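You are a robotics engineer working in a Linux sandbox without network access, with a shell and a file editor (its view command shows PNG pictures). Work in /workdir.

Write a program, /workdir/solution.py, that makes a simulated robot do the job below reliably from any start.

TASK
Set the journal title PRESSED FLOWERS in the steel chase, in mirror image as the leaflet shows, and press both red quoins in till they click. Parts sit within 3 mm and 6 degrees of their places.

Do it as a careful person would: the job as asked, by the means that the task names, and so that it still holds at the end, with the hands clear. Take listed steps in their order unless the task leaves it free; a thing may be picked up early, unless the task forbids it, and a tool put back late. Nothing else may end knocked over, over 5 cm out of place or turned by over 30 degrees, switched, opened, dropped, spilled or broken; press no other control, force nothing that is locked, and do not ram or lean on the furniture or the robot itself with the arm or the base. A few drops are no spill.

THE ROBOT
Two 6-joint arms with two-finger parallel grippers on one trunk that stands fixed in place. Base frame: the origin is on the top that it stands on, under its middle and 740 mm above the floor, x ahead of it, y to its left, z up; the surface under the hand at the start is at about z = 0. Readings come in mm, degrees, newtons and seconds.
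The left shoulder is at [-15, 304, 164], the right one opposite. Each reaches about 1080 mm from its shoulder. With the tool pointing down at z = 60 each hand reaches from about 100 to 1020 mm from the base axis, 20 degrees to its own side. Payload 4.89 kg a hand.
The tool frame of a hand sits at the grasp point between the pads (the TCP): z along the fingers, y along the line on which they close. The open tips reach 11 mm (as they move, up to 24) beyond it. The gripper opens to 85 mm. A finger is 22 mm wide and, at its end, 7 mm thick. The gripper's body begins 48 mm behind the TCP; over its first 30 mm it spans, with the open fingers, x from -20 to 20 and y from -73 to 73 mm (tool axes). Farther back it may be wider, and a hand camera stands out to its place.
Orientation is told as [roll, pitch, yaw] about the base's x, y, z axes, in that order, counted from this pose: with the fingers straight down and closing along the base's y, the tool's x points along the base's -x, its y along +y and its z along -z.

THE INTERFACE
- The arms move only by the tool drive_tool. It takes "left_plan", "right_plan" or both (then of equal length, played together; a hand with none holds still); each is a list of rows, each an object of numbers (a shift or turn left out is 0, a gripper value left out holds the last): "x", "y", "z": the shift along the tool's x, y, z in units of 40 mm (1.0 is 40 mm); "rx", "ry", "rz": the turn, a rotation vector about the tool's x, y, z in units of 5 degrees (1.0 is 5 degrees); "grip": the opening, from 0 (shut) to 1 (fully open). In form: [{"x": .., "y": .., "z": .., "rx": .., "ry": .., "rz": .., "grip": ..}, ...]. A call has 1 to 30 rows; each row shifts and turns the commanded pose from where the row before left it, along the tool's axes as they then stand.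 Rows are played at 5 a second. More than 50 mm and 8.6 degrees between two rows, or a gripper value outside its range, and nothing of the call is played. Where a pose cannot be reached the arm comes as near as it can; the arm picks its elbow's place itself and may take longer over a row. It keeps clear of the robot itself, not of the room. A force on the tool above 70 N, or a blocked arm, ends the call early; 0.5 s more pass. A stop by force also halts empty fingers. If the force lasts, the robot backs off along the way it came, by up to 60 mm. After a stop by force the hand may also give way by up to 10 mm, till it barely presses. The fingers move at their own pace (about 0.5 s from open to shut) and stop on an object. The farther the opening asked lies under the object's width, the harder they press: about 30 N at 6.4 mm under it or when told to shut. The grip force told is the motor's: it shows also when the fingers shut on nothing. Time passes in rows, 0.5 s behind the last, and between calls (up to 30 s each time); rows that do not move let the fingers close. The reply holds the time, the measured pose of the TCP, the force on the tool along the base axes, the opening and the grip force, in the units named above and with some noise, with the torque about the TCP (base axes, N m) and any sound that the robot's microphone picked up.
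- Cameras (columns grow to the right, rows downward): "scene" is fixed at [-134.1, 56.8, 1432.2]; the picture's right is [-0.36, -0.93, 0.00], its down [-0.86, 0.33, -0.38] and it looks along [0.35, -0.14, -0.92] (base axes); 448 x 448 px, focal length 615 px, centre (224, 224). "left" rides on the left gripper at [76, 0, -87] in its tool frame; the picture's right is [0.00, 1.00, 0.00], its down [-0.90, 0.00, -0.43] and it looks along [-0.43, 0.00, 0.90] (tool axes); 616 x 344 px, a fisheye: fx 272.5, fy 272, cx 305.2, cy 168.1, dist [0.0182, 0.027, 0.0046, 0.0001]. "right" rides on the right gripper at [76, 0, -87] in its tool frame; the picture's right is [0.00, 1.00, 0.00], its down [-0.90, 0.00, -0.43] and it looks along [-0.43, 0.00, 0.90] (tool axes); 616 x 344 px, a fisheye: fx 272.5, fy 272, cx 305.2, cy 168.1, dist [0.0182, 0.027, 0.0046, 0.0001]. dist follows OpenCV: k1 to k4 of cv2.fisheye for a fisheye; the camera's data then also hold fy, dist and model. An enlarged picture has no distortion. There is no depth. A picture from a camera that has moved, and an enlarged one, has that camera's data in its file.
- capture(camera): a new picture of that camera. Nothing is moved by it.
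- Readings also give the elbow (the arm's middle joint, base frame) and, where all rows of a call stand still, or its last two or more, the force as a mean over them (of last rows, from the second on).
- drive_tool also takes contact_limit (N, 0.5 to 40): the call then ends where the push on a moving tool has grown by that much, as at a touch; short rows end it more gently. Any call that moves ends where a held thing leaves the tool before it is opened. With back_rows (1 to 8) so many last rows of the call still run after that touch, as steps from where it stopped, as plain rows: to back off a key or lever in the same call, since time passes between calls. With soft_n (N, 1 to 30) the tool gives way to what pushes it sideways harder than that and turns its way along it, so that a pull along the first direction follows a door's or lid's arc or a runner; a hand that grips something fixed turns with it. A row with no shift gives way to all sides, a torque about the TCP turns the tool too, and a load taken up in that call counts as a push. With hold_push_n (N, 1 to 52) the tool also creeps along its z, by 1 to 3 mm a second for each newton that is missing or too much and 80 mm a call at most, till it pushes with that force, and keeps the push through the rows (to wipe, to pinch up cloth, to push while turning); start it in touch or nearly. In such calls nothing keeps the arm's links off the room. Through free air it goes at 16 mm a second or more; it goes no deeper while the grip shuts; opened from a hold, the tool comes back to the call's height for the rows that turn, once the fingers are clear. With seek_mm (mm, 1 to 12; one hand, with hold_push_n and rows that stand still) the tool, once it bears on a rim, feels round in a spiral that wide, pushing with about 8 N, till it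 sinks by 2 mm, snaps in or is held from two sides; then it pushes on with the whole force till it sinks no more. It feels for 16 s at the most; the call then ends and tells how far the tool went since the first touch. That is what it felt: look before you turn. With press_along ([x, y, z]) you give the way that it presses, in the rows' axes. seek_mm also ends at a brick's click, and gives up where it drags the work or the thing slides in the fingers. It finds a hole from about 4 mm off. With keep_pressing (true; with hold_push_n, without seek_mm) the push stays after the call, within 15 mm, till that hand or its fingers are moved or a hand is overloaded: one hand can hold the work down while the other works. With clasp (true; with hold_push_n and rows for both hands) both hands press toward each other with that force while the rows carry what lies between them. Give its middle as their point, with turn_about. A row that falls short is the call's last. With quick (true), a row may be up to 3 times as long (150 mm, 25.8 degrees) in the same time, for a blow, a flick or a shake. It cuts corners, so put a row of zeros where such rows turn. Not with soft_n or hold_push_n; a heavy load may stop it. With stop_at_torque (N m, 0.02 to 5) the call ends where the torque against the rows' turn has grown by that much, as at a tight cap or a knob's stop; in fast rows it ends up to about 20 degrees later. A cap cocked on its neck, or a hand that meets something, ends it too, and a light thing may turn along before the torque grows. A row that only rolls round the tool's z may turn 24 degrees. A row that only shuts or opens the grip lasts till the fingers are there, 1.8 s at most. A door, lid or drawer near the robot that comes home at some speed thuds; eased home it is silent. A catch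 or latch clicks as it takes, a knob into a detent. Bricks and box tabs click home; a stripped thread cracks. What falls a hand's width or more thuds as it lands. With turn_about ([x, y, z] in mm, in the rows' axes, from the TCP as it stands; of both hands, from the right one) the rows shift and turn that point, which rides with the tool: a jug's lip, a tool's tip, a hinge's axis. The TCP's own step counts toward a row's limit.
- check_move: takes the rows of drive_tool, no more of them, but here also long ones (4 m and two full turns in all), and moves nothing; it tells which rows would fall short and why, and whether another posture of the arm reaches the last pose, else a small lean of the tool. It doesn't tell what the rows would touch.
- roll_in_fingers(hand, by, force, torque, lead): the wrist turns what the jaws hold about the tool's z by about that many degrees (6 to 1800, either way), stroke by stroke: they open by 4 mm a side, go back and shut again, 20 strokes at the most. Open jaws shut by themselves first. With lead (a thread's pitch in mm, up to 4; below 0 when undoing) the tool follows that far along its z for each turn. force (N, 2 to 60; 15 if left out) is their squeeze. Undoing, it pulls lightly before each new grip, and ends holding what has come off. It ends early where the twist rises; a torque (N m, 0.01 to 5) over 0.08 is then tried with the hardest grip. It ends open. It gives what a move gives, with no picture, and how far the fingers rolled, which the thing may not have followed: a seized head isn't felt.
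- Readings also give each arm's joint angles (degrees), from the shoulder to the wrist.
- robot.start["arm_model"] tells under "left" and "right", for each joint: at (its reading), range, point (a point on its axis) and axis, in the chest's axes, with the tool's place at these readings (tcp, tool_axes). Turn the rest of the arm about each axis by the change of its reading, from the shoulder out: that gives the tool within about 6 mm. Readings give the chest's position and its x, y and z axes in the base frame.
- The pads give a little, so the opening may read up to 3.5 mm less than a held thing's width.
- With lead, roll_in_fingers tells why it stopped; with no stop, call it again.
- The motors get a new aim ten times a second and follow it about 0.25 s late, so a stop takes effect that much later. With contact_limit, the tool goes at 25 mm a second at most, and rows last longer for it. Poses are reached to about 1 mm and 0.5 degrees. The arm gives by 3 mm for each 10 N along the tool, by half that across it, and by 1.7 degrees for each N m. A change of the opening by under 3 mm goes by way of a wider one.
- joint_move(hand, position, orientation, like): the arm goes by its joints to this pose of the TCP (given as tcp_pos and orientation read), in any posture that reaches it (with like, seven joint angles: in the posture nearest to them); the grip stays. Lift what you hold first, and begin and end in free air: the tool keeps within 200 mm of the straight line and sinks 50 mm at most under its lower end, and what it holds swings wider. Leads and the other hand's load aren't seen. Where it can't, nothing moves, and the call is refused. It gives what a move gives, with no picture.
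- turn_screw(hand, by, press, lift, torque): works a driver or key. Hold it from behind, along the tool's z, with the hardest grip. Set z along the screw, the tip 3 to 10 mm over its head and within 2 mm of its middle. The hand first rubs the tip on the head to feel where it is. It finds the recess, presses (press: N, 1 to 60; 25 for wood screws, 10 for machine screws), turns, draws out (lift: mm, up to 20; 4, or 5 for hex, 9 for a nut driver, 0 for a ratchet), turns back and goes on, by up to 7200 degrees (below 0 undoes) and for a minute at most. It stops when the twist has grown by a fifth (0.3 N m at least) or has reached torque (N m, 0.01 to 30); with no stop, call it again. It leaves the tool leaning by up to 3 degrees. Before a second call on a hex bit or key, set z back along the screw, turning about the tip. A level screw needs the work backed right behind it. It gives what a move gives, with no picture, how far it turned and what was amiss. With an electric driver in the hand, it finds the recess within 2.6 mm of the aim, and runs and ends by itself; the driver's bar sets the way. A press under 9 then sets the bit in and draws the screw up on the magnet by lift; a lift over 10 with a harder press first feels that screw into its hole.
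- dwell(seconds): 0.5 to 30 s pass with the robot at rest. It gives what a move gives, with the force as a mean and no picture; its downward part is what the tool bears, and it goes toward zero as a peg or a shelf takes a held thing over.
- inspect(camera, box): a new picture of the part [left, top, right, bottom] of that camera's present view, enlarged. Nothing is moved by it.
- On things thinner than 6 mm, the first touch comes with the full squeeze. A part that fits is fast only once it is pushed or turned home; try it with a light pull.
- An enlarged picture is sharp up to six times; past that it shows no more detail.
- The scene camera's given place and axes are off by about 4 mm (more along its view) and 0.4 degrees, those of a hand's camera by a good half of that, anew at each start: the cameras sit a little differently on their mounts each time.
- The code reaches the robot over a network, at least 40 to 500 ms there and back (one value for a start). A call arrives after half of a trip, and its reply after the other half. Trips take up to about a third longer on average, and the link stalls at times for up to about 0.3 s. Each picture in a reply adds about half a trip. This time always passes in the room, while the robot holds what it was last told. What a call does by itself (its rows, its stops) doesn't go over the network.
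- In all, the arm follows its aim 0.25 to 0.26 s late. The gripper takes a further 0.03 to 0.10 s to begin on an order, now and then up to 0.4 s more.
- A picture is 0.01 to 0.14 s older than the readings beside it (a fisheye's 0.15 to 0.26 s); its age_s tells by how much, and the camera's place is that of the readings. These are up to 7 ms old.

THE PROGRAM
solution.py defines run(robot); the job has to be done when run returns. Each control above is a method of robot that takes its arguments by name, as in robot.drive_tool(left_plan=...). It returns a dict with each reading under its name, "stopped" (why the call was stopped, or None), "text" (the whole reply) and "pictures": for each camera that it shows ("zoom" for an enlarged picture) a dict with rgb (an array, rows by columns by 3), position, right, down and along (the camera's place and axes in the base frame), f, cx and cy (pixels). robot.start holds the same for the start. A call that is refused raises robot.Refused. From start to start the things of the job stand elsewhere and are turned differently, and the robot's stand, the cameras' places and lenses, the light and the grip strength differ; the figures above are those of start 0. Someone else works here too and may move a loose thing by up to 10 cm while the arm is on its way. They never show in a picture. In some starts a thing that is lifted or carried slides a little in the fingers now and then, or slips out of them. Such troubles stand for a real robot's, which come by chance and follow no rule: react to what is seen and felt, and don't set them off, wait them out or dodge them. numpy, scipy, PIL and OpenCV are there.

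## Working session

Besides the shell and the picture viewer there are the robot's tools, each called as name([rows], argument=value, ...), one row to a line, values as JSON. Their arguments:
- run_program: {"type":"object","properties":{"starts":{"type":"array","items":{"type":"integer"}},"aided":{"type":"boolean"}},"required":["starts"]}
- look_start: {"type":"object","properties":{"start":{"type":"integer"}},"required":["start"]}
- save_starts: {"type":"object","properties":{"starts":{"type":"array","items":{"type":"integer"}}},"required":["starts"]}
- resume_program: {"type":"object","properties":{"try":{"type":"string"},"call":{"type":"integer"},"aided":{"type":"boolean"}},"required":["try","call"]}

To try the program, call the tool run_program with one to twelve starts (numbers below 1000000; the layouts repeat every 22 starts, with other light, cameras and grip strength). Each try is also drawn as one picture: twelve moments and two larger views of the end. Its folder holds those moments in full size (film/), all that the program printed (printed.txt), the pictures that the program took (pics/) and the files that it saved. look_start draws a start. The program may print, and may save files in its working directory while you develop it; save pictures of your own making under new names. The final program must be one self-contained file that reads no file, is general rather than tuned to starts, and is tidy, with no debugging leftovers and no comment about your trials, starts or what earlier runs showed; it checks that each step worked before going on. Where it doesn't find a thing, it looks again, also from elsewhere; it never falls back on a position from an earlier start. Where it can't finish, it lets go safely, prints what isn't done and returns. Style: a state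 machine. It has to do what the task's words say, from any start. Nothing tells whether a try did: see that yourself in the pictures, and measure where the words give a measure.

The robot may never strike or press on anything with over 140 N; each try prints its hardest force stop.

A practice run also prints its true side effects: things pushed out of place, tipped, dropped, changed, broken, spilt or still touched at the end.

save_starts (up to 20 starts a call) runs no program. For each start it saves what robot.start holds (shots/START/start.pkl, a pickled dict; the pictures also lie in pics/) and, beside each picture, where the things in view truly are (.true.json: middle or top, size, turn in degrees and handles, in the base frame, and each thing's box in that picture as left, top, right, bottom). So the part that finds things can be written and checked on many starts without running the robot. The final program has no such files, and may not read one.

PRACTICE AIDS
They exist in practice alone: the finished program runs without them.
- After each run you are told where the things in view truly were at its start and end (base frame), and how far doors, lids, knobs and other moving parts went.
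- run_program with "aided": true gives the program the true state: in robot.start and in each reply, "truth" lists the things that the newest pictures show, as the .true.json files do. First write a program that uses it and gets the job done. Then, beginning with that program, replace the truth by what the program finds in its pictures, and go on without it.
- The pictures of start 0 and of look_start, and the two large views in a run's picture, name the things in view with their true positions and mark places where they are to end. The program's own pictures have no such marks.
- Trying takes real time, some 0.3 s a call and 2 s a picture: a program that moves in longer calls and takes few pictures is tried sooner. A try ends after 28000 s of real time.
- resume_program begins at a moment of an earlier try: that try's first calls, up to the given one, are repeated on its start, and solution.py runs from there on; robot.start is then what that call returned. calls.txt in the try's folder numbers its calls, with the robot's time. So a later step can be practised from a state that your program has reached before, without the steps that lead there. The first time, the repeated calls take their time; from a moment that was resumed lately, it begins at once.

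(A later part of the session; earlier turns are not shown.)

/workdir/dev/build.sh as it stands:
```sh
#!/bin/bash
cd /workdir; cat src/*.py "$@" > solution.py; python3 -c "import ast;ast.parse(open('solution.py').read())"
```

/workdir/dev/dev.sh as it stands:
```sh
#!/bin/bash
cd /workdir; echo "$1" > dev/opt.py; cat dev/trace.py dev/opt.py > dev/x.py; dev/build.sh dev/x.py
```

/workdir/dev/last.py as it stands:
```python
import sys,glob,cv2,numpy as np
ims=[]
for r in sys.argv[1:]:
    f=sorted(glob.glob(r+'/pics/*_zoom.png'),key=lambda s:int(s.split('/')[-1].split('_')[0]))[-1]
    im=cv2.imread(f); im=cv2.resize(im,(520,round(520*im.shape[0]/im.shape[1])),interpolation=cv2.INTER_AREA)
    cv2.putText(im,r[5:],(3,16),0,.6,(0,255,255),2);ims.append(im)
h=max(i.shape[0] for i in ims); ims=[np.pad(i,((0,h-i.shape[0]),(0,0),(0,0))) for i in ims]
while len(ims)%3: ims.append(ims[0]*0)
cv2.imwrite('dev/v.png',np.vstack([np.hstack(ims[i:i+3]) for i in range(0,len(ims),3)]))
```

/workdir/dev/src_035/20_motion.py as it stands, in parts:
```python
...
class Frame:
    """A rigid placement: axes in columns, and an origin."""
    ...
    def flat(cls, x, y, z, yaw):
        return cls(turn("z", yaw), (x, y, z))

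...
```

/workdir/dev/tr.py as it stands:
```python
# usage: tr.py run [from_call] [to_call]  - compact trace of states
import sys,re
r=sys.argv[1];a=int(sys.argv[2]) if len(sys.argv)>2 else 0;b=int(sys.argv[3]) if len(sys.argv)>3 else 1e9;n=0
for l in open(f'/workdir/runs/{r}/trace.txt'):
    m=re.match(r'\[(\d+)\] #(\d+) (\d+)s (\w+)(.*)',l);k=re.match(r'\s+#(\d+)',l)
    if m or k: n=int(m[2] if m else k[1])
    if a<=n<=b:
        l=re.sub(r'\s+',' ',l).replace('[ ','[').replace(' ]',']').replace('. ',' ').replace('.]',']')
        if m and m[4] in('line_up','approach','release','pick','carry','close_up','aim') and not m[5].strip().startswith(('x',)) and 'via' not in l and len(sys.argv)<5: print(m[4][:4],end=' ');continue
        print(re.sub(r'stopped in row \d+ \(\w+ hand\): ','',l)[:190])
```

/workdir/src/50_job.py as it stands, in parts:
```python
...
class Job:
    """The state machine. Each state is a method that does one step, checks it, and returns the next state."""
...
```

```bash
cd /workdir && sed -n 55,100p dev/trace.py; cat > dev/offs.py <<'E'
LIMIT=900
UNTIL=2
def HOOK(job):
    cal=Job.calibrate
    def calibrate_(self):
        nxt=cal(self); self.bench.chase=self.bench.chase@Frame.flat(14,0,0,0); return nxt
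    calibrate_.__name__='calibrate'
    Job.calibrate=calibrate_
E
dev/dev.sh "$(cat dev/offs.py)"
```

```text
    for c in (Job,Arm,Bench,Part,Plan,Frame): c.__module__='sol';setattr(mod,c.__name__,c)
    b=pickle.dumps(job);job.robot,job.views=keep
    for a in job.arms: a.robot=job.robot
    return b
def run(robot):
    robot=Counted(robot);job=Job(robot);state=job.rise;SN=open('snaps.pk','wb')
    if 'RESUME' in globals():
        snapshot(job);name,blob,robot.n=pickle.loads(zlib.decompress(base64.b64decode(RESUME)));job=pickle.loads(blob);job.robot=robot
        for a in job.arms: a.robot=robot;a.read(robot.start)
        state=getattr(job,name)
    t0=time.time()
    if 'HOOK' in globals(): HOOK(job)
    try:
        while state:
            n=state.__name__;STATE[0]=n;SN.write(pickle.dumps((n,snapshot(job),robot.n)));SN.flush();b=job.bench;f=(b.empty+[18])[0];c_0=b.chase;c0=robot.n;cpu=time.process_time()
            if n in('choose',) and f>=globals().get('UNTIL',99): break
            if time.time()-t0>globals().get('LIMIT',3000): print('END by time limit');break
            state=state();x=''
            if n=='calibrate': x=f'{b.chase.origin} {b.chase.yaw:.2f} '+' '.join(f"{p.kind[:4]}{'' if p.upright else '*'}" for p in b.loose)
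            if n in('choose','line_up') and job.plan and state and state.__name__ in('approach','pick'):
                p=job.plan;x=f'{p.part.kind} {p.part.frame.origin} s{p.part.support:.2f} {p.arm.name} {np.round(p.pick[0][3:])} op{p.opening}'+(f' via {p.spot.origin}' if p.spot else '')
            if n=='verify': x='NONE' if job.part is None else f'{job.part.kind} s{job.part.support:.2f} chase d{(c_0.inverse()@b.chase).origin} d{(b.slot(f).frame.inverse()@job.part.frame).origin}'
            if n=='aim':
                k,f0,(f1,s)=LAST['fit'];d=f0.inverse()@f1;x=f'{k} s{s:.2f} d{d.origin} {d.yaw:.2f}'
            if n in('lower','close_up','press'): x=f'off {b.chase.axes.T@(job.arm.pose[:3]-job.plan.put[0][:3])} F{b.chase.axes.T@robot.F[job.arm.name]}'
            if n=='examine': x=' '.join(f"{p.kind[:4]}{'' if p.upright else '*'}:{p.sides_seen}" for p in b.loose if p.sides_seen is not None)
            if n in('examine','search','put_down'): x+=' | '+' '.join(f"{p.kind[:4]}@{b.chase.inverse()(p.frame.origin).round(1)}up{p.frame.axes[2].round(1)}s{p.support:.2f}" for p in b.loose if b.on_chase(p) or not p.upright or p.unread)
            if n=='review': x=f'amiss {job.amiss} empty {b.empty}'
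            if n=='draw_chase' or n=='refind_chase': x=f'{b.chase.origin} {b.chase.yaw:.1f} leeway {job.leeway}'
            print(f'[{f}] #{c0} {robot.t:.0f}s {n} {x}'+(f' cpu{time.process_time()-cpu:.0f}' if time.process_time()-cpu>4 else ''))
    except (Stuck,robot.Refused) as e:
        job.give_up(e)
    finally:
        print('END filled',len(job.bench.filled()),f'real {time.time()-t0:.0f}s')
```

run_program(starts=[240,231,234])

```text
start 240: the program ran to its end; ended at 214 s after 146 calls; force stops 0; side effects: none; picture: runs/036_start240/film.png
truly, at the start (base frame, mm): steel chase middle [315.0, -3.0, 7.0], turned 82.0 degrees; letter p block middle [439.0, 94.0, 12.0], turned -141.0 degrees; letter r block middle [74.0, -179.0, 12.0], turned 133.0 degrees; letter e block middle [170.0, 121.0, 12.0], turned -89.0 degrees; letter s block middle [138.0, -77.0, 12.0], turned -59.0 degrees; letter s block middle [515.0, -337.0, 12.0], turned 154.0 degrees; letter e block middle [238.0, 261.0, 18.0], turned 118.0 degrees; letter d block middle [182.0, 82.0, 12.0], turned 3.0 degrees; wide spacer block middle [451.0, -269.0, 10.0], turned 4.0 degrees; letter f block middle [311.0, 303.0, 18.0], turned 91.0 degrees; letter l block middle [174.0, 28.0, 12.0], turned 157.0 degrees; letter o block middle [463.0, 326.0, 12.0], turned 10.0 degrees; letter w block middle [437.0, -49.0, 12.0], turned 92.0 degrees; letter e block middle [432.0, 35.0, 12.0], turned 137.0 degrees; letter r block middle [202.0, 210.0, 18.0], turned 35.0 degrees; letter s block middle [432.0, -110.0, 12.0], turned 26.0 degrees
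truly, at the end (base frame, mm): steel chase middle [315.0, -3.0, 7.0], turned 82.0 degrees; letter p block middle [299.0, 68.0, 16.0], turned 82.0 degrees; letter r block middle [74.0, -179.0, 12.0], turned 133.0 degrees; letter e block middle [170.0, 121.0, 12.0], turned -89.0 degrees; letter s block middle [138.0, -77.0, 12.0], turned -59.0 degrees; letter s block middle [515.0, -337.0, 12.0], turned 154.0 degrees; letter e block middle [238.0, 261.0, 18.0], turned 118.0 degrees; letter d block middle [182.0, 82.0, 12.0], turned 3.0 degrees; wide spacer block middle [451.0, -269.0, 10.0], turned 4.0 degrees; letter f block middle [311.0, 303.0, 18.0], turned 91.0 degrees; letter l block middle [174.0, 28.0, 12.0], turned 157.0 degrees; letter o block middle [463.0, 326.0, 12.0], turned 10.0 degrees; letter w block middle [437.0, -49.0, 12.0], turned 92.0 degrees; letter e block middle [432.0, 35.0, 12.0], turned 137.0 degrees; letter r block middle [296.0, 50.0, 16.0], turned 82.0 degrees; letter s block middle [432.0, -110.0, 12.0], turned 26.0 degrees
END filled 2 real 278s

start 231: the program ran to its end; ended at 203 s after 145 calls; force stops 0; side effects: none; picture: runs/036_start231/film.png
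truly, at the start (base frame, mm): steel chase middle [300.0, 10.0, 7.0], turned -90.0 degrees; letter p block middle [441.0, 98.0, 12.0], turned -150.0 degrees; letter r block middle [431.0, -204.0, 12.0], turned -27.0 degrees; letter e block middle [406.0, -78.0, 12.0], turned 140.0 degrees; letter s block middle [320.0, -152.0, 12.0], turned 95.0 degrees; letter s block middle [351.0, -412.0, 12.0], turned 130.0 degrees; letter e block middle [225.0, 291.0, 18.0], turned 88.0 degrees; letter d block middle [445.0, 156.0, 12.0], turned -175.0 degrees; wide spacer block middle [237.0, -131.0, 10.0], turned 176.0 degrees; letter f block middle [407.0, 30.0, 12.0], turned -45.0 degrees; letter l block middle [207.0, 72.0, 12.0], turned -10.0 degrees; letter o block middle [374.0, 133.0, 12.0], turned 47.0 degrees; letter w block middle [257.0, -222.0, 18.0], turned -60.0 degrees; letter e block middle [442.0, 232.0, 12.0], turned 152.0 degrees; letter r block middle [151.0, 22.0, 12.0], turned 72.0 degrees; letter s block middle [448.0, -268.0, 12.0], turned -125.0 degrees
truly, at the end (base frame, mm): steel chase middle [300.0, 10.0, 7.0], turned -90.0 degrees; letter p block middle [325.0, -57.0, 16.0], turned -90.0 degrees; letter r block middle [325.0, -40.0, 16.0], turned -90.0 degrees; letter e block middle [406.0, -78.0, 12.0], turned 140.0 degrees; letter s block middle [320.0, -152.0, 12.0], turned 95.0 degrees; letter s block middle [351.0, -412.0, 12.0], turned 130.0 degrees; letter e block middle [225.0, 291.0, 18.0], turned 88.0 degrees; letter d block middle [445.0, 156.0, 12.0], turned -175.0 degrees; wide spacer block middle [237.0, -131.0, 10.0], turned 176.0 degrees; letter f block middle [407.0, 30.0, 12.0], turned -45.0 degrees; letter l block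 middle [207.0, 72.0, 12.0], turned -10.0 degrees; letter o block middle [374.0, 133.0, 12.0], turned 47.0 degrees; letter w block middle [257.0, -222.0, 18.0], turned -60.0 degrees; letter e block middle [442.0, 232.0, 12.0], turned 152.0 degrees; letter r block middle [151.0, 22.0, 12.0], turned 72.0 degrees; letter s block middle [448.0, -268.0, 12.0], turned -125.0 degrees
END filled 2 real 269s

start 234: the program ran to its end; ended at 188 s after 133 calls; force stops 0; side effects: none; picture: runs/036_start234/film.png
truly, at the start (base frame, mm): steel chase middle [264.0, 63.0, 7.0], turned -89.0 degrees; letter p block middle [420.0, 363.0, 12.0], turned -95.0 degrees; letter r block middle [435.0, -285.0, 12.0], turned 111.0 degrees; letter e block middle [356.0, 118.0, 12.0], turned -70.0 degrees; letter s block middle [133.0, -37.0, 12.0], turned 171.0 degrees; letter s block middle [100.0, -150.0, 12.0], turned -105.0 degrees; letter e block middle [210.0, 245.0, 18.0], turned -173.0 degrees; letter d block middle [208.0, 187.0, 12.0], turned 3.0 degrees; wide spacer block middle [367.0, -17.0, 10.0], turned -57.0 degrees; letter f block middle [390.0, 173.0, 12.0], turned -150.0 degrees; letter l block middle [142.0, 125.0, 12.0], turned 116.0 degrees; letter o block middle [287.0, 366.0, 18.0], turned 180.0 degrees; letter w block middle [386.0, 74.0, 12.0], turned -51.0 degrees; letter e block middle [176.0, -21.0, 12.0], turned -13.0 degrees; letter r block middle [332.0, 264.0, 18.0], turned 31.0 degrees; letter s block middle [224.0, -142.0, 18.0], turned -173.0 degrees
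truly, at the end (base frame, mm): steel chase middle [264.0, 63.0, 7.0], turned -89.0 degrees; letter p block middle [290.0, -4.0, 16.0], turned -89.0 degrees; letter r block middle [435.0, -285.0, 12.0], turned 111.0 degrees; letter e block middle [356.0, 118.0, 12.0], turned -70.0 degrees; letter s block middle [133.0, -37.0, 12.0], turned 171.0 degrees; letter s block middle [100.0, -150.0, 12.0], turned -105.0 degrees; letter e block middle [210.0, 245.0, 18.0], turned -172.0 degrees; letter d block middle [208.0, 187.0, 12.0], turned 3.0 degrees; wide spacer block middle [367.0, -17.0, 10.0], turned -57.0 degrees; letter f block middle [390.0, 173.0, 12.0], turned -150.0 degrees; letter l block middle [142.0, 125.0, 12.0], turned 116.0 degrees; letter o block middle [287.0, 366.0, 18.0], turned 180.0 degrees; letter w block middle [386.0, 74.0, 12.0], turned -51.0 degrees; letter e block middle [176.0, -21.0, 12.0], turned -13.0 degrees; letter r block middle [290.0, 14.0, 16.0], turned -89.0 degrees; letter s block middle [224.0, -142.0, 18.0], turned -173.0 degrees
END filled 2 real 250s
```

```bash
cd /workdir && for s in 240 231 234; do echo == $s; python3 dev/tr.py 036_start$s 0 2000 | sed "s/\['head pan.*//" | grep "calibrate\|refind\|back_out\|verify\|lower" | cut -c1-130; done; dev/build.sh && python3 dev/lint.py && rm -rf dev/src_037 && cp -r src dev/src_037
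```

```text
== 240
[0] #43 78s calibrate [317.05 11.16 0] 81.89 quoi quoi* S S wide P narr T R E W S O L F E E R B D cpu9 
[0] #85 135s lower off [1.48 -2.56 8.81] F[1.14 2.59 7.4] 
[0] #90 136s back_out 
[0] #95 162s lower off [2.54 -2.45 9.19] F[1.88 1.68 6.2] 
[0] #101 163s back_out 
[0] #102 166s refind_chase [315.01 -2.32 0] 81.9 leeway 45 
[0] #111 179s lower off [-1.03 0.35 1.09] F[-0 -0.71 0.4] 
clos rele [0] #121 185s verify P s0.97 chase d[0.04 0.09 0] d[-0.85 0.15 0] 
[1] #135 208s lower off [0.81 0.21 0.56] F[-0.38 -0.16 1] 
clos rele [1] #144 214s verify R s0.98 chase d[0.1 0.18 0] d[-1.01 0.22 0] 
== 231
[0] #43 74s calibrate [300.3 -3.84 0] -89.97 narr quoi quoi wide E S E P R F S S D L T O B W E R cpu8 
[0] #79 120s lower off [3.26 0.12 9.83] F[1.6 1.4 6.1] 
[0] #85 121s back_out 
[0] #90 146s lower off [2.14 0.46 9.79] F[-0.39 1.9 7.5] 
[0] #96 147s back_out 
[0] #97 150s refind_chase [299.66 10.1 0] -89.9 leeway 45 
[0] #105 158s lower off [1 0.08 0.85] F[-0.2 -0.7 1.6] 
clos rele [0] #113 163s verify P s0.95 chase d[-0.04 0.06 0] d[-0.2 -0.29 0] 
[1] #132 197s lower off [-0.78 0.52 0.55] F[0 0.9 5.4] 
clos rele [1] #143 202s verify R s0.89 chase d[-0.41 -0.41 0] d[1.04 0.45 0] 
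== 234
[0] #40 69s calibrate [264.04 48.51 0] -89.09 quoi quoi F wide R T E L P narr W B S E E S R S D O cpu10 
[0] #76 116s lower off [0.6 3.22 9.92] F[-2.02 -0.96 6.4] 
[0] #81 117s back_out 
[0] #86 143s lower off [2.53 0.19 9.57] F[-0.76 2.11 7.6] 
[0] #92 144s back_out 
[0] #93 146s refind_chase [263.81 62.67 0] -89.0 leeway 45 
[0] #101 155s lower off [0.82 0.04 0.94] F[-0.5 0.01 1] 
clos rele [0] #109 160s verify P s0.95 chase d[0.01 0.17 0] d[-0.2 0.03 0] 
[1] #123 182s lower off [-0.27 0.24 0.29] F[-0.18 0.9 -0.4] 
clos rele [1] #131 187s verify R s0.96 chase d[0.17 0.03 0] d[0.05 0.41 0] 
unused []
undefined set()
1816 lines
```

run_program(starts=[220,221,222,223,224,225,226,227,228,229,262,804516])

```text
start 220: the program ran to its end; ended at 851 s after 657 calls; force stops 0; side effects: none; picture: runs/037_start220/film.png
truly, at the start (base frame, mm): steel chase middle [295.0, -50.0, 7.0], turned 80.0 degrees; letter p block middle [137.0, -2.0, 12.0], turned -50.0 degrees; letter r block middle [264.0, -349.0, 18.0], turned 176.0 degrees; letter e block middle [385.0, 88.0, 12.0], turned -105.0 degrees; letter s block middle [168.0, -106.0, 12.0], turned -3.0 degrees; letter s block middle [127.0, -304.0, 12.0], turned 174.0 degrees; letter e block middle [400.0, -4.0, 12.0], turned 38.0 degrees; letter d block middle [138.0, -55.0, 12.0], turned 43.0 degrees; wide spacer block middle [432.0, -118.0, 10.0], turned -111.0 degrees; letter f block middle [256.0, 85.0, 12.0], turned -56.0 degrees; letter l block middle [88.0, 104.0, 12.0], turned -46.0 degrees; letter o block middle [470.0, 209.0, 12.0], turned 178.0 degrees; letter w block middle [439.0, -263.0, 12.0], turned 173.0 degrees; letter e block middle [261.0, 166.0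, 18.0], turned -168.0 degrees; letter r block middle [394.0, 43.0, 12.0], turned -168.0 degrees; letter s block middle [426.0, -166.0, 12.0], turned 52.0 degrees
truly, at the end (base frame, mm): steel chase middle [294.0, -48.0, 7.0], turned 80.0 degrees; letter p block middle [281.0, 23.0, 16.0], turned 80.0 degrees; letter r block middle [315.0, -75.0, 16.0], turned 80.0 degrees; letter e block middle [275.0, -11.0, 16.0], turned 80.0 degrees; letter s block middle [272.0, -27.0, 16.0], turned 80.0 degrees; letter s block middle [312.0, -92.0, 16.0], turned 80.0 degrees; letter e block middle [267.0, -59.0, 16.0], turned 80.0 degrees; letter d block middle [264.0, -77.0, 16.0], turned 80.0 degrees; wide spacer block middle [261.0, -95.0, 14.0], turned -100.0 degrees; letter f block middle [331.0, 15.0, 16.0], turned 80.0 degrees; letter l block middle [328.0, 0.0, 16.0], turned 80.0 degrees; letter o block middle [325.0, -17.0, 16.0], turned -100.0 degrees; letter w block middle [321.0, -38.0, 16.0], turned 80.0 degrees; letter e block middle [318.0, -58.0, 16.0], turned 80.0 degrees; letter r block middle [279.0, 5.0, 16.0], turned 80.0 degrees; letter s block middle [270.0, -43.0, 16.0], turned 80.0 degrees
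Done.

start 221: the program ran to its end; ended at 737 s after 585 calls; force stops 0; side effects: none; picture: runs/037_start221/film.png
truly, at the start (base frame, mm): steel chase middle [266.0, -41.0, 7.0], turned -7.0 degrees; letter r block middle [115.0, -302.0, 12.0], turned -169.0 degrees; letter e block middle [430.0, 275.0, 12.0], turned -29.0 degrees; letter s block middle [409.0, -95.0, 12.0], turned 82.0 degrees; letter s block middle [155.0, -181.0, 12.0], turned -176.0 degrees; letter e block middle [176.0, 100.0, 12.0], turned -8.0 degrees; letter d block middle [362.0, 123.0, 12.0], turned 14.0 degrees; wide spacer block middle [364.0, -142.0, 10.0], turned 68.0 degrees; letter f block middle [217.0, 111.0, 12.0], turned -61.0 degrees; letter l block middle [383.0, 392.0, 12.0], turned 45.0 degrees; letter o block middle [233.0, 236.0, 18.0], turned 144.0 degrees; letter w block middle [213.0, -397.0, 12.0], turned 127.0 degrees; letter e block middle [276.0, 170.0, 18.0], turned -146.0 degrees; letter r block middle [413.0, 23.0, 12.0], turned 122.0 degrees; letter s block middle [100.0, -251.0, 12.0], turned -82.0 degrees; narrow spacer block middle [245.0, -218.0, 16.0], turned 37.0 degrees
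truly, at the end (base frame, mm): steel chase middle [266.0, -42.0, 7.0], turned -6.0 degrees; letter p block middle [336.0, -24.0, 16.0], turned -6.0 degrees; letter r block middle [240.0, -64.0, 16.0], turned -6.0 degrees; letter e block middle [253.0, -15.0, 16.0], turned -6.0 degrees; letter s block middle [285.0, -19.0, 16.0], turned -6.0 degrees; letter s block middle [269.0, -17.0, 16.0], turned -6.0 degrees; letter e block middle [301.0, -21.0, 16.0], turned -6.0 degrees; letter d block middle [235.0, -14.0, 16.0], turned -6.0 degrees; wide spacer block middle [217.0, -12.0, 14.0], turned 174.0 degrees; letter f block middle [331.0, -74.0, 16.0], turned -6.0 degrees; letter l block middle [316.0, -72.0, 16.0], turned -6.0 degrees; letter o block middle [299.0, -70.0, 16.0], turned 174.0 degrees; letter w block middle [277.0, -68.0, 16.0], turned -6.0 degrees; letter e block middle [257.0, -66.0, 16.0], turned -6.0 degrees; letter r block middle [318.0, -23.0, 16.0], turned -6.0 degrees; letter s block middle [222.0, -62.0, 16.0], turned -6.0 degrees
Done.

start 222: the program ran to its end; ended at 938 s after 632 calls; force stops 0; side effects: none; picture: runs/037_start222/film.png
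truly, at the start (base frame, mm): steel chase middle [337.0, -5.0, 7.0], turned 91.0 degrees; letter p block middle [123.0, -14.0, 12.0], turned 116.0 degrees; letter r block middle [351.0, -131.0, 12.0], turned -108.0 degrees; letter e block middle [134.0, 176.0, 12.0], turned 142.0 degrees; letter s block middle [509.0, -243.0, 12.0], turned -73.0 degrees; letter s block middle [459.0, -294.0, 12.0], turned 55.0 degrees; letter e block middle [223.0, 280.0, 18.0], turned 137.0 degrees; letter d block middle [433.0, -101.0, 12.0], turned 45.0 degrees; wide spacer block middle [190.0, 89.0, 10.0], turned 71.0 degrees; letter f block middle [437.0, -21.0, 12.0], turned 59.0 degrees; letter l block middle [188.0, -31.0, 12.0], turned 114.0 degrees; letter o block middle [441.0, 247.0, 12.0], turned -168.0 degrees; letter w block middle [348.0, -426.0, 12.0], turned -77.0 degrees; letter e block middle [452.0, 356.0, 12.0], turned 93.0 degrees; letter r block middle [331.0, 233.0, 18.0], turned 97.0 degrees; letter s block middle [363.0, -297.0, 18.0], turned 20.0 degrees
truly, at the end (base frame, mm): steel chase middle [336.0, -5.0, 7.0], turned 91.0 degrees; letter p block middle [310.0, 62.0, 16.0], turned 91.0 degrees; letter r block middle [311.0, 45.0, 16.0], turned 91.0 degrees; letter e block middle [312.0, -21.0, 16.0], turned 91.0 degrees; letter s block middle [362.0, -45.0, 16.0], turned 91.0 degrees; letter s block middle [311.0, 11.0, 16.0], turned 91.0 degrees; letter e block middle [361.0, -11.0, 16.0], turned 91.0 degrees; letter d block middle [312.0, -39.0, 16.0], turned 91.0 degrees; wide spacer block middle [312.0, -57.0, 14.0], turned 90.0 degrees; letter f block middle [361.0, 63.0, 16.0], turned 91.0 degrees; letter l block middle [361.0, 48.0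, 16.0], turned 91.0 degrees; letter o block middle [361.0, 31.0, 16.0], turned -89.0 degrees; letter w block middle [361.0, 9.0, 16.0], turned 91.0 degrees; letter e block middle [310.0, 27.0, 16.0], turned 91.0 degrees; letter r block middle [362.0, -28.0, 16.0], turned 90.0 degrees; letter s block middle [311.0, -5.0, 16.0], turned 91.0 degrees
Done.

start 223: the program ran to its end; ended at 976 s after 591 calls; force stops 0; side effects: none; picture: runs/037_start223/film.png
truly, at the start (base frame, mm): steel chase middle [300.0, 10.0, 7.0], turned -90.0 degrees; letter p block middle [214.0, 87.0, 12.0], turned -15.0 degrees; letter r block middle [172.0, 42.0, 12.0], turned 73.0 degrees; letter e block middle [429.0, -72.0, 12.0], turned -57.0 degrees; letter s block middle [110.0, -62.0, 12.0], turned 120.0 degrees; letter s block middle [146.0, -136.0, 12.0], turned -109.0 degrees; letter e block middle [309.0, 176.0, 18.0], turned 76.0 degrees; letter d block middle [413.0, -18.0, 12.0], turned -88.0 degrees; wide spacer block middle [425.0, 58.0, 10.0], turned -146.0 degrees; letter f block middle [283.0, 374.0, 12.0], turned -164.0 degrees; letter l block middle [414.0, 114.0, 12.0], turned 7.0 degrees; letter o block middle [124.0, -10.0, 12.0], turned 1.0 degrees; letter w block middle [223.0, -227.0, 18.0], turned 45.0 degrees; letter e block middle [106.0, 252.0, 12.0], turned 66.0 degrees; letter r block middle [130.0, 79.0, 12.0], turned 164.0 degrees; letter s block middle [516.0, -261.0, 12.0], turned -147.0 degrees
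truly, at the end (base frame, mm): steel chase middle [300.0, 9.0, 7.0], turned -90.0 degrees; letter p block middle [325.0, -58.0, 16.0], turned -90.0 degrees; letter r block middle [325.0, -41.0, 16.0], turned -90.0 degrees; letter e block middle [324.0, 25.0, 16.0], turned -90.0 degrees; letter s block middle [275.0, 50.0, 16.0], turned -90.0 degrees; letter s block middle [324.0, -7.0, 16.0], turned -90.0 degrees; letter e block middle [325.0, -23.0, 16.0], turned -90.0 degrees; letter d block middle [324.0, 43.0, 16.0], turned -90.0 degrees; wide spacer block middle [324.0, 61.0, 14.0], turned -90.0 degrees; letter f block middle [275.0, -59.0, 16.0], turned -90.0 degrees; letter l block middle [275.0, -44.0, 16.0], turned -90.0 degrees; letter o block middle [274.0, -27.0, 16.0], turned 90.0 degrees; letter w block middle [275.0, -5.0, 16.0], turned -90.0 degrees; letter e block middle [275.0, 15.0, 16.0], turned -90.0 degrees; letter r block middle [274.0, 33.0, 16.0], turned -90.0 degrees; letter s block middle [324.0, 9.0, 16.0], turned -90.0 degrees
Done.

start 224: the program ran to its end; ended at 923 s after 620 calls; force stops 0; side effects: none; picture: runs/037_start224/film.png
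truly, at the start (base frame, mm): steel chase middle [300.0, -90.0, 7.0], turned -90.0 degrees; letter p block middle [129.0, 214.0, 12.0], turned 127.0 degrees; letter r block middle [179.0, -218.0, 12.0], turned 42.0 degrees; letter e block middle [145.0, 42.0, 12.0], turned -169.0 degrees; letter s block middle [411.0, -130.0, 12.0], turned -171.0 degrees; letter s block middle [298.0, -280.0, 18.0], turned 62.0 degrees; letter e block middle [63.0, 234.0, 12.0], turned 113.0 degrees; letter d block middle [121.0, 124.0, 12.0], turned -101.0 degrees; wide spacer block middle [144.0, -17.0, 10.0], turned -145.0 degrees; letter f block middle [389.0, 19.0, 12.0], turned 123.0 degrees; letter l block middle [314.0, 126.0, 18.0], turned 72.0 degrees; letter o block middle [430.0, -75.0, 12.0], turned -33.0 degrees; letter w block middle [146.0, -280.0, 12.0], turned 0.0 degrees; letter e block middle [474.0, 195.0, 12.0], turned -106.0 degrees; letter r block middle [348.0, 300.0, 12.0], turned 92.0 degrees; letter s block middle [492.0, -485.0, 12.0], turned 83.0 degrees
truly, at the end (base frame, mm): steel chase middle [300.0, -90.0, 7.0], turned -90.0 degrees; letter p block middle [325.0, -158.0, 16.0], turned -90.0 degrees; letter r block middle [275.0, -67.0, 16.0], turned -90.0 degrees; letter e block middle [325.0, -123.0, 16.0], turned -90.0 degrees; letter s block middle [325.0, -107.0, 16.0], turned -90.0 degrees; letter s block middle [275.0, -50.0, 16.0], turned -90.0 degrees; letter e block middle [275.0, -84.0, 16.0], turned -90.0 degrees; letter d block middle [325.0, -56.0, 16.0], turned -90.0 degrees; wide spacer block middle [325.0, -37.0, 14.0], turned -90.0 degrees; letter f block middle [275.0, -159.0, 16.0], turned -90.0 degrees; letter l block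 middle [275.0, -143.0, 16.0], turned -90.0 degrees; letter o block middle [275.0, -126.0, 16.0], turned -90.0 degrees; letter w block middle [275.0, -104.0, 16.0], turned -90.0 degrees; letter e block middle [324.0, -74.0, 16.0], turned -90.0 degrees; letter r block middle [325.0, -140.0, 16.0], turned -90.0 degrees; letter s block middle [325.0, -91.0, 16.0], turned -90.0 degrees
Done.

start 225: the program ran to its end; ended at 814 s after 575 calls; force stops 0; side effects: none; picture: runs/037_start225/film.png
truly, at the start (base frame, mm): steel chase middle [195.0, -128.0, 7.0], turned 101.0 degrees; letter p block middle [445.0, -188.0, 12.0], turned -123.0 degrees; letter r block middle [524.0, -375.0, 12.0], turned -126.0 degrees; letter e block middle [101.0, 202.0, 12.0], turned -81.0 degrees; letter s block middle [254.0, -287.0, 18.0], turned -166.0 degrees; letter s block middle [73.0, -261.0, 12.0], turned 119.0 degrees; letter e block middle [265.0, 14.0, 12.0], turned -30.0 degrees; letter d block middle [386.0, 15.0, 12.0], turned 38.0 degrees; wide spacer block middle [390.0, -57.0, 10.0], turned 26.0 degrees; letter f block middle [373.0, -154.0, 12.0], turned 16.0 degrees; letter l block middle [347.0, 118.0, 18.0], turned -104.0 degrees; letter o block middle [321.0, 15.0, 12.0], turned -148.0 degrees; letter w block middle [317.0, -203.0, 12.0], turned -80.0 degrees; letter e block middle [198.0, 44.0, 12.0], turned -51.0 degrees; letter r block middle [446.0, 37.0, 12.0], turned -18.0 degrees; letter s block middle [443.0, -275.0, 12.0], turned 57.0 degrees
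truly, at the end (base frame, mm): steel chase middle [197.0, -128.0, 7.0], turned 100.0 degrees; letter p block middle [160.0, -65.0, 16.0], turned 100.0 degrees; letter r block middle [163.0, -83.0, 16.0], turned 100.0 degrees; letter e block middle [223.0, -129.0, 16.0], turned 100.0 degrees; letter s block middle [172.0, -131.0, 16.0], turned 100.0 degrees; letter s block middle [228.0, -163.0, 16.0], turned 100.0 degrees; letter e block middle [166.0, -100.0, 16.0], turned 100.0 degrees; letter d block middle [178.0, -165.0, 16.0], turned 100.0 degrees; wide spacer block middle [182.0, -183.0, 14.0], turned 100.0 degrees; letter f block middle [209.0, -56.0, 16.0], turned 100.0 degrees; letter l block middle [212.0, -71.0, 16.0], turned 100.0 degrees; letter o block middle [215.0, -88.0, 16.0], turned -80.0 degrees; letter w block middle [218.0, -109.0, 16.0], turned 100.0 degrees; letter e block middle [175.0, -147.0, 16.0], turned 100.0 degrees; letter r block middle [225.0, -146.0, 16.0], turned 100.0 degrees; letter s block middle [169.0, -116.0, 16.0], turned 100.0 degrees
Done.

start 226: the program ran to its end; ended at 898 s after 597 calls; force stops 0; side effects: none; picture: runs/037_start226/film.png
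truly, at the start (base frame, mm): steel chase middle [194.0, 19.0, 7.0], turned -99.0 degrees; letter p block middle [328.0, 80.0, 12.0], turned 173.0 degrees; letter r block middle [215.0, -331.0, 18.0], turned -19.0 degrees; letter e block middle [374.0, 109.0, 12.0], turned 68.0 degrees; letter s block middle [368.0, -20.0, 12.0], turned 21.0 degrees; letter s block middle [284.0, -350.0, 18.0], turned 163.0 degrees; letter e block middle [425.0, 101.0, 12.0], turned 166.0 degrees; letter d block middle [325.0, 29.0, 12.0], turned 163.0 degrees; wide spacer block middle [513.0, -299.0, 10.0], turned -54.0 degrees; letter f block middle [445.0, 157.0, 12.0], turned -98.0 degrees; letter l block middle [306.0, 399.0, 12.0], turned 84.0 degrees; letter o block middle [385.0, 389.0, 12.0], turned 165.0 degrees; letter w block middle [309.0, -62.0, 12.0], turned 135.0 degrees; letter e block middle [216.0, 197.0, 18.0], turned -29.0 degrees; letter r block middle [406.0, 27.0, 12.0], turned -52.0 degrees; letter s block middle [430.0, -41.0, 12.0], turned -155.0 degrees
truly, at the end (base frame, mm): steel chase middle [208.0, 20.0, 7.0], turned -99.0 degrees; letter p block middle [222.0, -50.0, 16.0], turned -99.0 degrees; letter r block middle [187.0, 48.0, 16.0], turned -99.0 degrees; letter e block middle [236.0, 32.0, 16.0], turned -99.0 degrees; letter s block middle [230.0, 0.0, 16.0], turned -99.0 degrees; letter s block middle [189.0, 65.0, 16.0], turned -99.0 degrees; letter e block middle [228.0, -16.0, 16.0], turned -99.0 degrees; letter d block middle [238.0, 49.0, 16.0], turned -99.0 degrees; wide spacer block middle [241.0, 68.0, 14.0], turned -99.0 degrees; letter f block middle [172.0, -43.0, 16.0], turned -99.0 degrees; letter l block middle [175.0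, -28.0, 16.0], turned -99.0 degrees; letter o block middle [178.0, -11.0, 16.0], turned -99.0 degrees; letter w block middle [181.0, 10.0, 16.0], turned -99.0 degrees; letter e block middle [184.0, 30.0, 16.0], turned -99.0 degrees; letter r block middle [225.0, -33.0, 16.0], turned -99.0 degrees; letter s block middle [232.0, 16.0, 16.0], turned -99.0 degrees
Done.

start 227: the program ran to its end; ended at 738 s after 587 calls; force stops 0; side effects: none; picture: runs/037_start227/film.png
truly, at the start (base frame, mm): steel chase middle [300.0, 10.0, 7.0], turned -90.0 degrees; letter p block middle [211.0, 53.0, 12.0], turned -101.0 degrees; letter r block middle [500.0, -300.0, 12.0], turned 14.0 degrees; letter e block middle [277.0, 261.0, 18.0], turned -144.0 degrees; letter s block middle [55.0, -235.0, 12.0], turned 110.0 degrees; letter s block middle [283.0, -400.0, 12.0], turned -7.0 degrees; letter e block middle [399.0, 69.0, 12.0], turned 134.0 degrees; letter d block middle [384.0, -82.0, 12.0], turned -179.0 degrees; wide spacer block middle [209.0, 116.0, 10.0], turned -155.0 degrees; letter f block middle [130.0, 259.0, 12.0], turned -41.0 degrees; letter l block middle [109.0, 167.0, 12.0], turned -4.0 degrees; letter o block middle [121.0, 111.0, 12.0], turned -7.0 degrees; letter w block middle [400.0, -11.0, 12.0], turned 77.0 degrees; letter e block middle [440.0, 35.0, 12.0], turned 164.0 degrees; letter r block middle [365.0, 377.0, 12.0], turned -172.0 degrees; letter s block middle [183.0, -45.0, 12.0], turned -121.0 degrees
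truly, at the end (base frame, mm): steel chase middle [300.0, 10.0, 7.0], turned -90.0 degrees; letter p block middle [325.0, -57.0, 16.0], turned -90.0 degrees; letter r block middle [275.0, 33.0, 16.0], turned -90.0 degrees; letter e block middle [325.0, -23.0, 16.0], turned -90.0 degrees; letter s block middle [325.0, 10.0, 16.0], turned -90.0 degrees; letter s block middle [274.0, 50.0, 16.0], turned -90.0 degrees; letter e block middle [325.0, 26.0, 16.0], turned -90.0 degrees; letter d block middle [325.0, 44.0, 16.0], turned -90.0 degrees; wide spacer block middle [324.0, 62.0, 14.0], turned -90.0 degrees; letter f block middle [275.0, -58.0, 16.0], turned -90.0 degrees; letter l block middle [276.0, -43.0, 16.0], turned -90.0 degrees; letter o block middle [275.0, -26.0, 16.0], turned -90.0 degrees; letter w block middle [275.0, -4.0, 16.0], turned -90.0 degrees; letter e block middle [275.0, 16.0, 16.0], turned -90.0 degrees; letter r block middle [325.0, -40.0, 16.0], turned -90.0 degrees; letter s block middle [325.0, -6.0, 16.0], turned -90.0 degrees
Done.

start 228: the program ran to its end; ended at 859 s after 618 calls; force stops 0; side effects: none; picture: runs/037_start228/film.png
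truly, at the start (base frame, mm): steel chase middle [317.0, -86.0, 7.0], turned -87.0 degrees; letter p block middle [253.0, -214.0, 12.0], turned -38.0 degrees; letter r block middle [305.0, -531.0, 12.0], turned -147.0 degrees; letter e block middle [394.0, 290.0, 12.0], turned -117.0 degrees; letter s block middle [381.0, -214.0, 12.0], turned -180.0 degrees; letter s block middle [427.0, -243.0, 12.0], turned 172.0 degrees; letter e block middle [204.0, -135.0, 12.0], turned 86.0 degrees; letter d block middle [440.0, 6.0, 12.0], turned 2.0 degrees; wide spacer block middle [437.0, -83.0, 10.0], turned 104.0 degrees; letter f block middle [237.0, 150.0, 18.0], turned 38.0 degrees; letter l block middle [211.0, 280.0, 12.0], turned -24.0 degrees; letter o block middle [449.0, 109.0, 12.0], turned -151.0 degrees; letter w block middle [387.0, -424.0, 18.0], turned -114.0 degrees; letter e block middle [82.0, 14.0, 12.0], turned 140.0 degrees; letter r block middle [182.0, -54.0, 12.0], turned -94.0 degrees; letter s block middle [443.0, -328.0, 8.0], turned 34.0 degrees
truly, at the end (base frame, mm): steel chase middle [317.0, -87.0, 7.0], turned -87.0 degrees; letter p block middle [346.0, -153.0, 16.0], turned -87.0 degrees; letter r block middle [291.0, -64.0, 16.0], turned -87.0 degrees; letter e block middle [343.0, -118.0, 16.0], turned -87.0 degrees; letter s block middle [343.0, -102.0, 16.0], turned -88.0 degrees; letter s block middle [342.0, -86.0, 16.0], turned -88.0 degrees; letter e block middle [341.0, -69.0, 16.0], turned -87.0 degrees; letter d block middle [340.0, -51.0, 16.0], turned -87.0 degrees; wide spacer block middle [340.0, -33.0, 14.0], turned 93.0 degrees; letter f block middle [295.0, -156.0, 16.0], turned -88.0 degrees; letter l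 block middle [294.0, -141.0, 16.0], turned -88.0 degrees; letter o block middle [294.0, -124.0, 16.0], turned -87.0 degrees; letter w block middle [293.0, -102.0, 16.0], turned -87.0 degrees; letter e block middle [292.0, -82.0, 16.0], turned -87.0 degrees; letter r block middle [345.0, -136.0, 16.0], turned -87.0 degrees; letter s block middle [290.0, -47.0, 16.0], turned -87.0 degrees
Done.

start 229: the program ran to its end; ended at 994 s after 692 calls; force stops 0; side effects: none; picture: runs/037_start229/film.png
truly, at the start (base frame, mm): steel chase middle [327.0, -88.0, 7.0], turned -179.0 degrees; letter p block middle [366.0, 127.0, 12.0], turned -17.0 degrees; letter r block middle [274.0, -190.0, 18.0], turned -109.0 degrees; letter e block middle [162.0, 61.0, 12.0], turned -89.0 degrees; letter s block middle [183.0, -50.0, 12.0], turned 77.0 degrees; letter s block middle [230.0, -323.0, 18.0], turned -92.0 degrees; letter e block middle [176.0, 4.0, 12.0], turned 69.0 degrees; letter d block middle [322.0, 120.0, 12.0], turned 87.0 degrees; wide spacer block middle [120.0, -106.0, 10.0], turned 68.0 degrees; letter f block middle [218.0, 31.0, 12.0], turned 86.0 degrees; letter l block middle [132.0, 18.0, 12.0], turned 123.0 degrees; letter o block middle [276.0, 43.0, 12.0], turned 36.0 degrees; letter w block middle [298.0, -381.0, 12.0], turned -91.0 degrees; letter e block middle [112.0, 249.0, 12.0], turned 109.0 degrees; letter r block middle [465.0, 370.0, 12.0], turned 146.0 degrees; letter s block middle [205.0, -424.0, 12.0], turned -70.0 degrees
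truly, at the end (base frame, mm): steel chase middle [324.0, -90.0, 7.0], turned -179.0 degrees; letter p block middle [257.0, -116.0, 16.0], turned -179.0 degrees; letter r block middle [347.0, -65.0, 16.0], turned -179.0 degrees; letter e block middle [291.0, -115.0, 16.0], turned -179.0 degrees; letter s block middle [308.0, -115.0, 16.0], turned -179.0 degrees; letter s block middle [364.0, -64.0, 16.0], turned -179.0 degrees; letter e block middle [340.0, -114.0, 16.0], turned -179.0 degrees; letter d block middle [357.0, -114.0, 16.0], turned -179.0 degrees; wide spacer block middle [376.0, -114.0, 14.0], turned 1.0 degrees; letter f block middle [255.0, -66.0, 16.0], turned -179.0 degrees; letter l block middle [270.0, -66.0, 16.0], turned -179.0 degrees; letter o block middle [287.0, -66.0, 16.0], turned 1.0 degrees; letter w block middle [309.0, -65.0, 16.0], turned -179.0 degrees; letter e block middle [329.0, -65.0, 16.0], turned -179.0 degrees; letter r block middle [274.0, -115.0, 16.0], turned -179.0 degrees; letter s block middle [324.0, -115.0, 16.0], turned -179.0 degrees
Done.

start 262: the program ran to its end; ended at 735 s after 598 calls; force stops 0; side effects: none; picture: runs/037_start262/film.png
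truly, at the start (base frame, mm): steel chase middle [315.0, -3.0, 7.0], turned 82.0 degrees; letter p block middle [439.0, 94.0, 12.0], turned -141.0 degrees; letter r block middle [74.0, -179.0, 12.0], turned 133.0 degrees; letter e block middle [170.0, 121.0, 12.0], turned -89.0 degrees; letter s block middle [138.0, -77.0, 12.0], turned -59.0 degrees; letter s block middle [515.0, -337.0, 12.0], turned 154.0 degrees; letter e block middle [238.0, 261.0, 18.0], turned 118.0 degrees; letter d block middle [182.0, 82.0, 12.0], turned 3.0 degrees; wide spacer block middle [451.0, -269.0, 10.0], turned 4.0 degrees; letter f block middle [311.0, 303.0, 18.0], turned 91.0 degrees; letter l block middle [174.0, 28.0, 12.0], turned 157.0 degrees; letter o block middle [463.0, 326.0, 12.0], turned 10.0 degrees; letter w block middle [437.0, -49.0, 12.0], turned 92.0 degrees; letter e block middle [432.0, 35.0, 12.0], turned 137.0 degrees; letter r block middle [202.0, 210.0, 18.0], turned 35.0 degrees; letter s block middle [432.0, -110.0, 12.0], turned 26.0 degrees
truly, at the end (base frame, mm): steel chase middle [311.0, -4.0, 7.0], turned 81.0 degrees; letter p block middle [298.0, 67.0, 16.0], turned 81.0 degrees; letter r block middle [332.0, -31.0, 16.0], turned 81.0 degrees; letter e block middle [292.0, 32.0, 16.0], turned 81.0 degrees; letter s block middle [329.0, -48.0, 16.0], turned 81.0 degrees; letter s block middle [287.0, 0.0, 16.0], turned 81.0 degrees; letter e block middle [335.0, -14.0, 16.0], turned 81.0 degrees; letter d block middle [282.0, -33.0, 16.0], turned 81.0 degrees; wide spacer block middle [279.0, -51.0, 14.0], turned 81.0 degrees; letter f block middle [347.0, 59.0, 16.0], turned 81.0 degrees; letter l block middle [344.0, 44.0, 16.0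], turned 81.0 degrees; letter o block middle [342.0, 27.0, 16.0], turned 81.0 degrees; letter w block middle [338.0, 6.0, 16.0], turned 81.0 degrees; letter e block middle [285.0, -16.0, 16.0], turned 81.0 degrees; letter r block middle [295.0, 49.0, 16.0], turned 81.0 degrees; letter s block middle [289.0, 16.0, 16.0], turned 81.0 degrees
Done.

start 804516: the program ran to its end; ended at 719 s after 617 calls; force stops 0; side effects: none; picture: runs/037_start804516/film.png
truly, at the start (base frame, mm): steel chase middle [315.0, -3.0, 7.0], turned 82.0 degrees; letter p block middle [439.0, 94.0, 12.0], turned -141.0 degrees; letter r block middle [74.0, -179.0, 12.0], turned 133.0 degrees; letter e block middle [170.0, 121.0, 12.0], turned -89.0 degrees; letter s block middle [138.0, -77.0, 12.0], turned -59.0 degrees; letter s block middle [515.0, -337.0, 12.0], turned 154.0 degrees; letter e block middle [238.0, 261.0, 18.0], turned 118.0 degrees; letter d block middle [182.0, 82.0, 12.0], turned 3.0 degrees; wide spacer block middle [451.0, -269.0, 10.0], turned 4.0 degrees; letter f block middle [311.0, 303.0, 18.0], turned 91.0 degrees; letter l block middle [174.0, 28.0, 12.0], turned 157.0 degrees; letter o block middle [463.0, 326.0, 12.0], turned 10.0 degrees; letter w block middle [437.0, -49.0, 12.0], turned 92.0 degrees; letter e block middle [432.0, 35.0, 12.0], turned 137.0 degrees; letter r block middle [202.0, 210.0, 18.0], turned 35.0 degrees; letter s block middle [432.0, -110.0, 12.0], turned 26.0 degrees
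truly, at the end (base frame, mm): steel chase middle [314.0, -2.0, 7.0], turned 82.0 degrees; letter p block middle [299.0, 68.0, 16.0], turned 82.0 degrees; letter r block middle [335.0, -29.0, 16.0], turned 82.0 degrees; letter e block middle [294.0, 34.0, 16.0], turned 82.0 degrees; letter s block middle [333.0, -46.0, 16.0], turned 82.0 degrees; letter s block middle [289.0, 2.0, 16.0], turned 82.0 degrees; letter e block middle [337.0, -12.0, 16.0], turned 82.0 degrees; letter d block middle [284.0, -32.0, 16.0], turned 81.0 degrees; wide spacer block middle [282.0, -50.0, 14.0], turned 82.0 degrees; letter f block middle [348.0, 62.0, 16.0], turned 82.0 degrees; letter l block middle [346.0, 47.0, 16.0], turned 82.0 degrees; letter o block middle [344.0, 30.0, 16.0], turned 82.0 degrees; letter w block middle [341.0, 8.0, 16.0], turned 82.0 degrees; letter e block middle [287.0, -14.0, 16.0], turned 82.0 degrees; letter r block middle [296.0, 51.0, 16.0], turned 82.0 degrees; letter s block middle [292.0, 18.0, 16.0], turned 82.0 degrees
Done.
```

```bash
cd /workdir && python3 dev/last.py runs/037_* && python3 -c "
import cv2;im=cv2.imread('dev/v.png');cv2.imwrite('dev/v.png',cv2.resize(im,None,fx=.75,fy=.75,interpolation=cv2.INTER_AREA))"; for r in runs/037_*; do echo $r $(ls $r/pics/*_zoom.png | wc -l); done
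```

```text
runs/037_start220 135
runs/037_start221 126
runs/037_start222 126
runs/037_start223 124
runs/037_start224 134
runs/037_start225 126
runs/037_start226 125
runs/037_start227 123
runs/037_start228 139
runs/037_start229 140
runs/037_start262 126
runs/037_start804516 130
```

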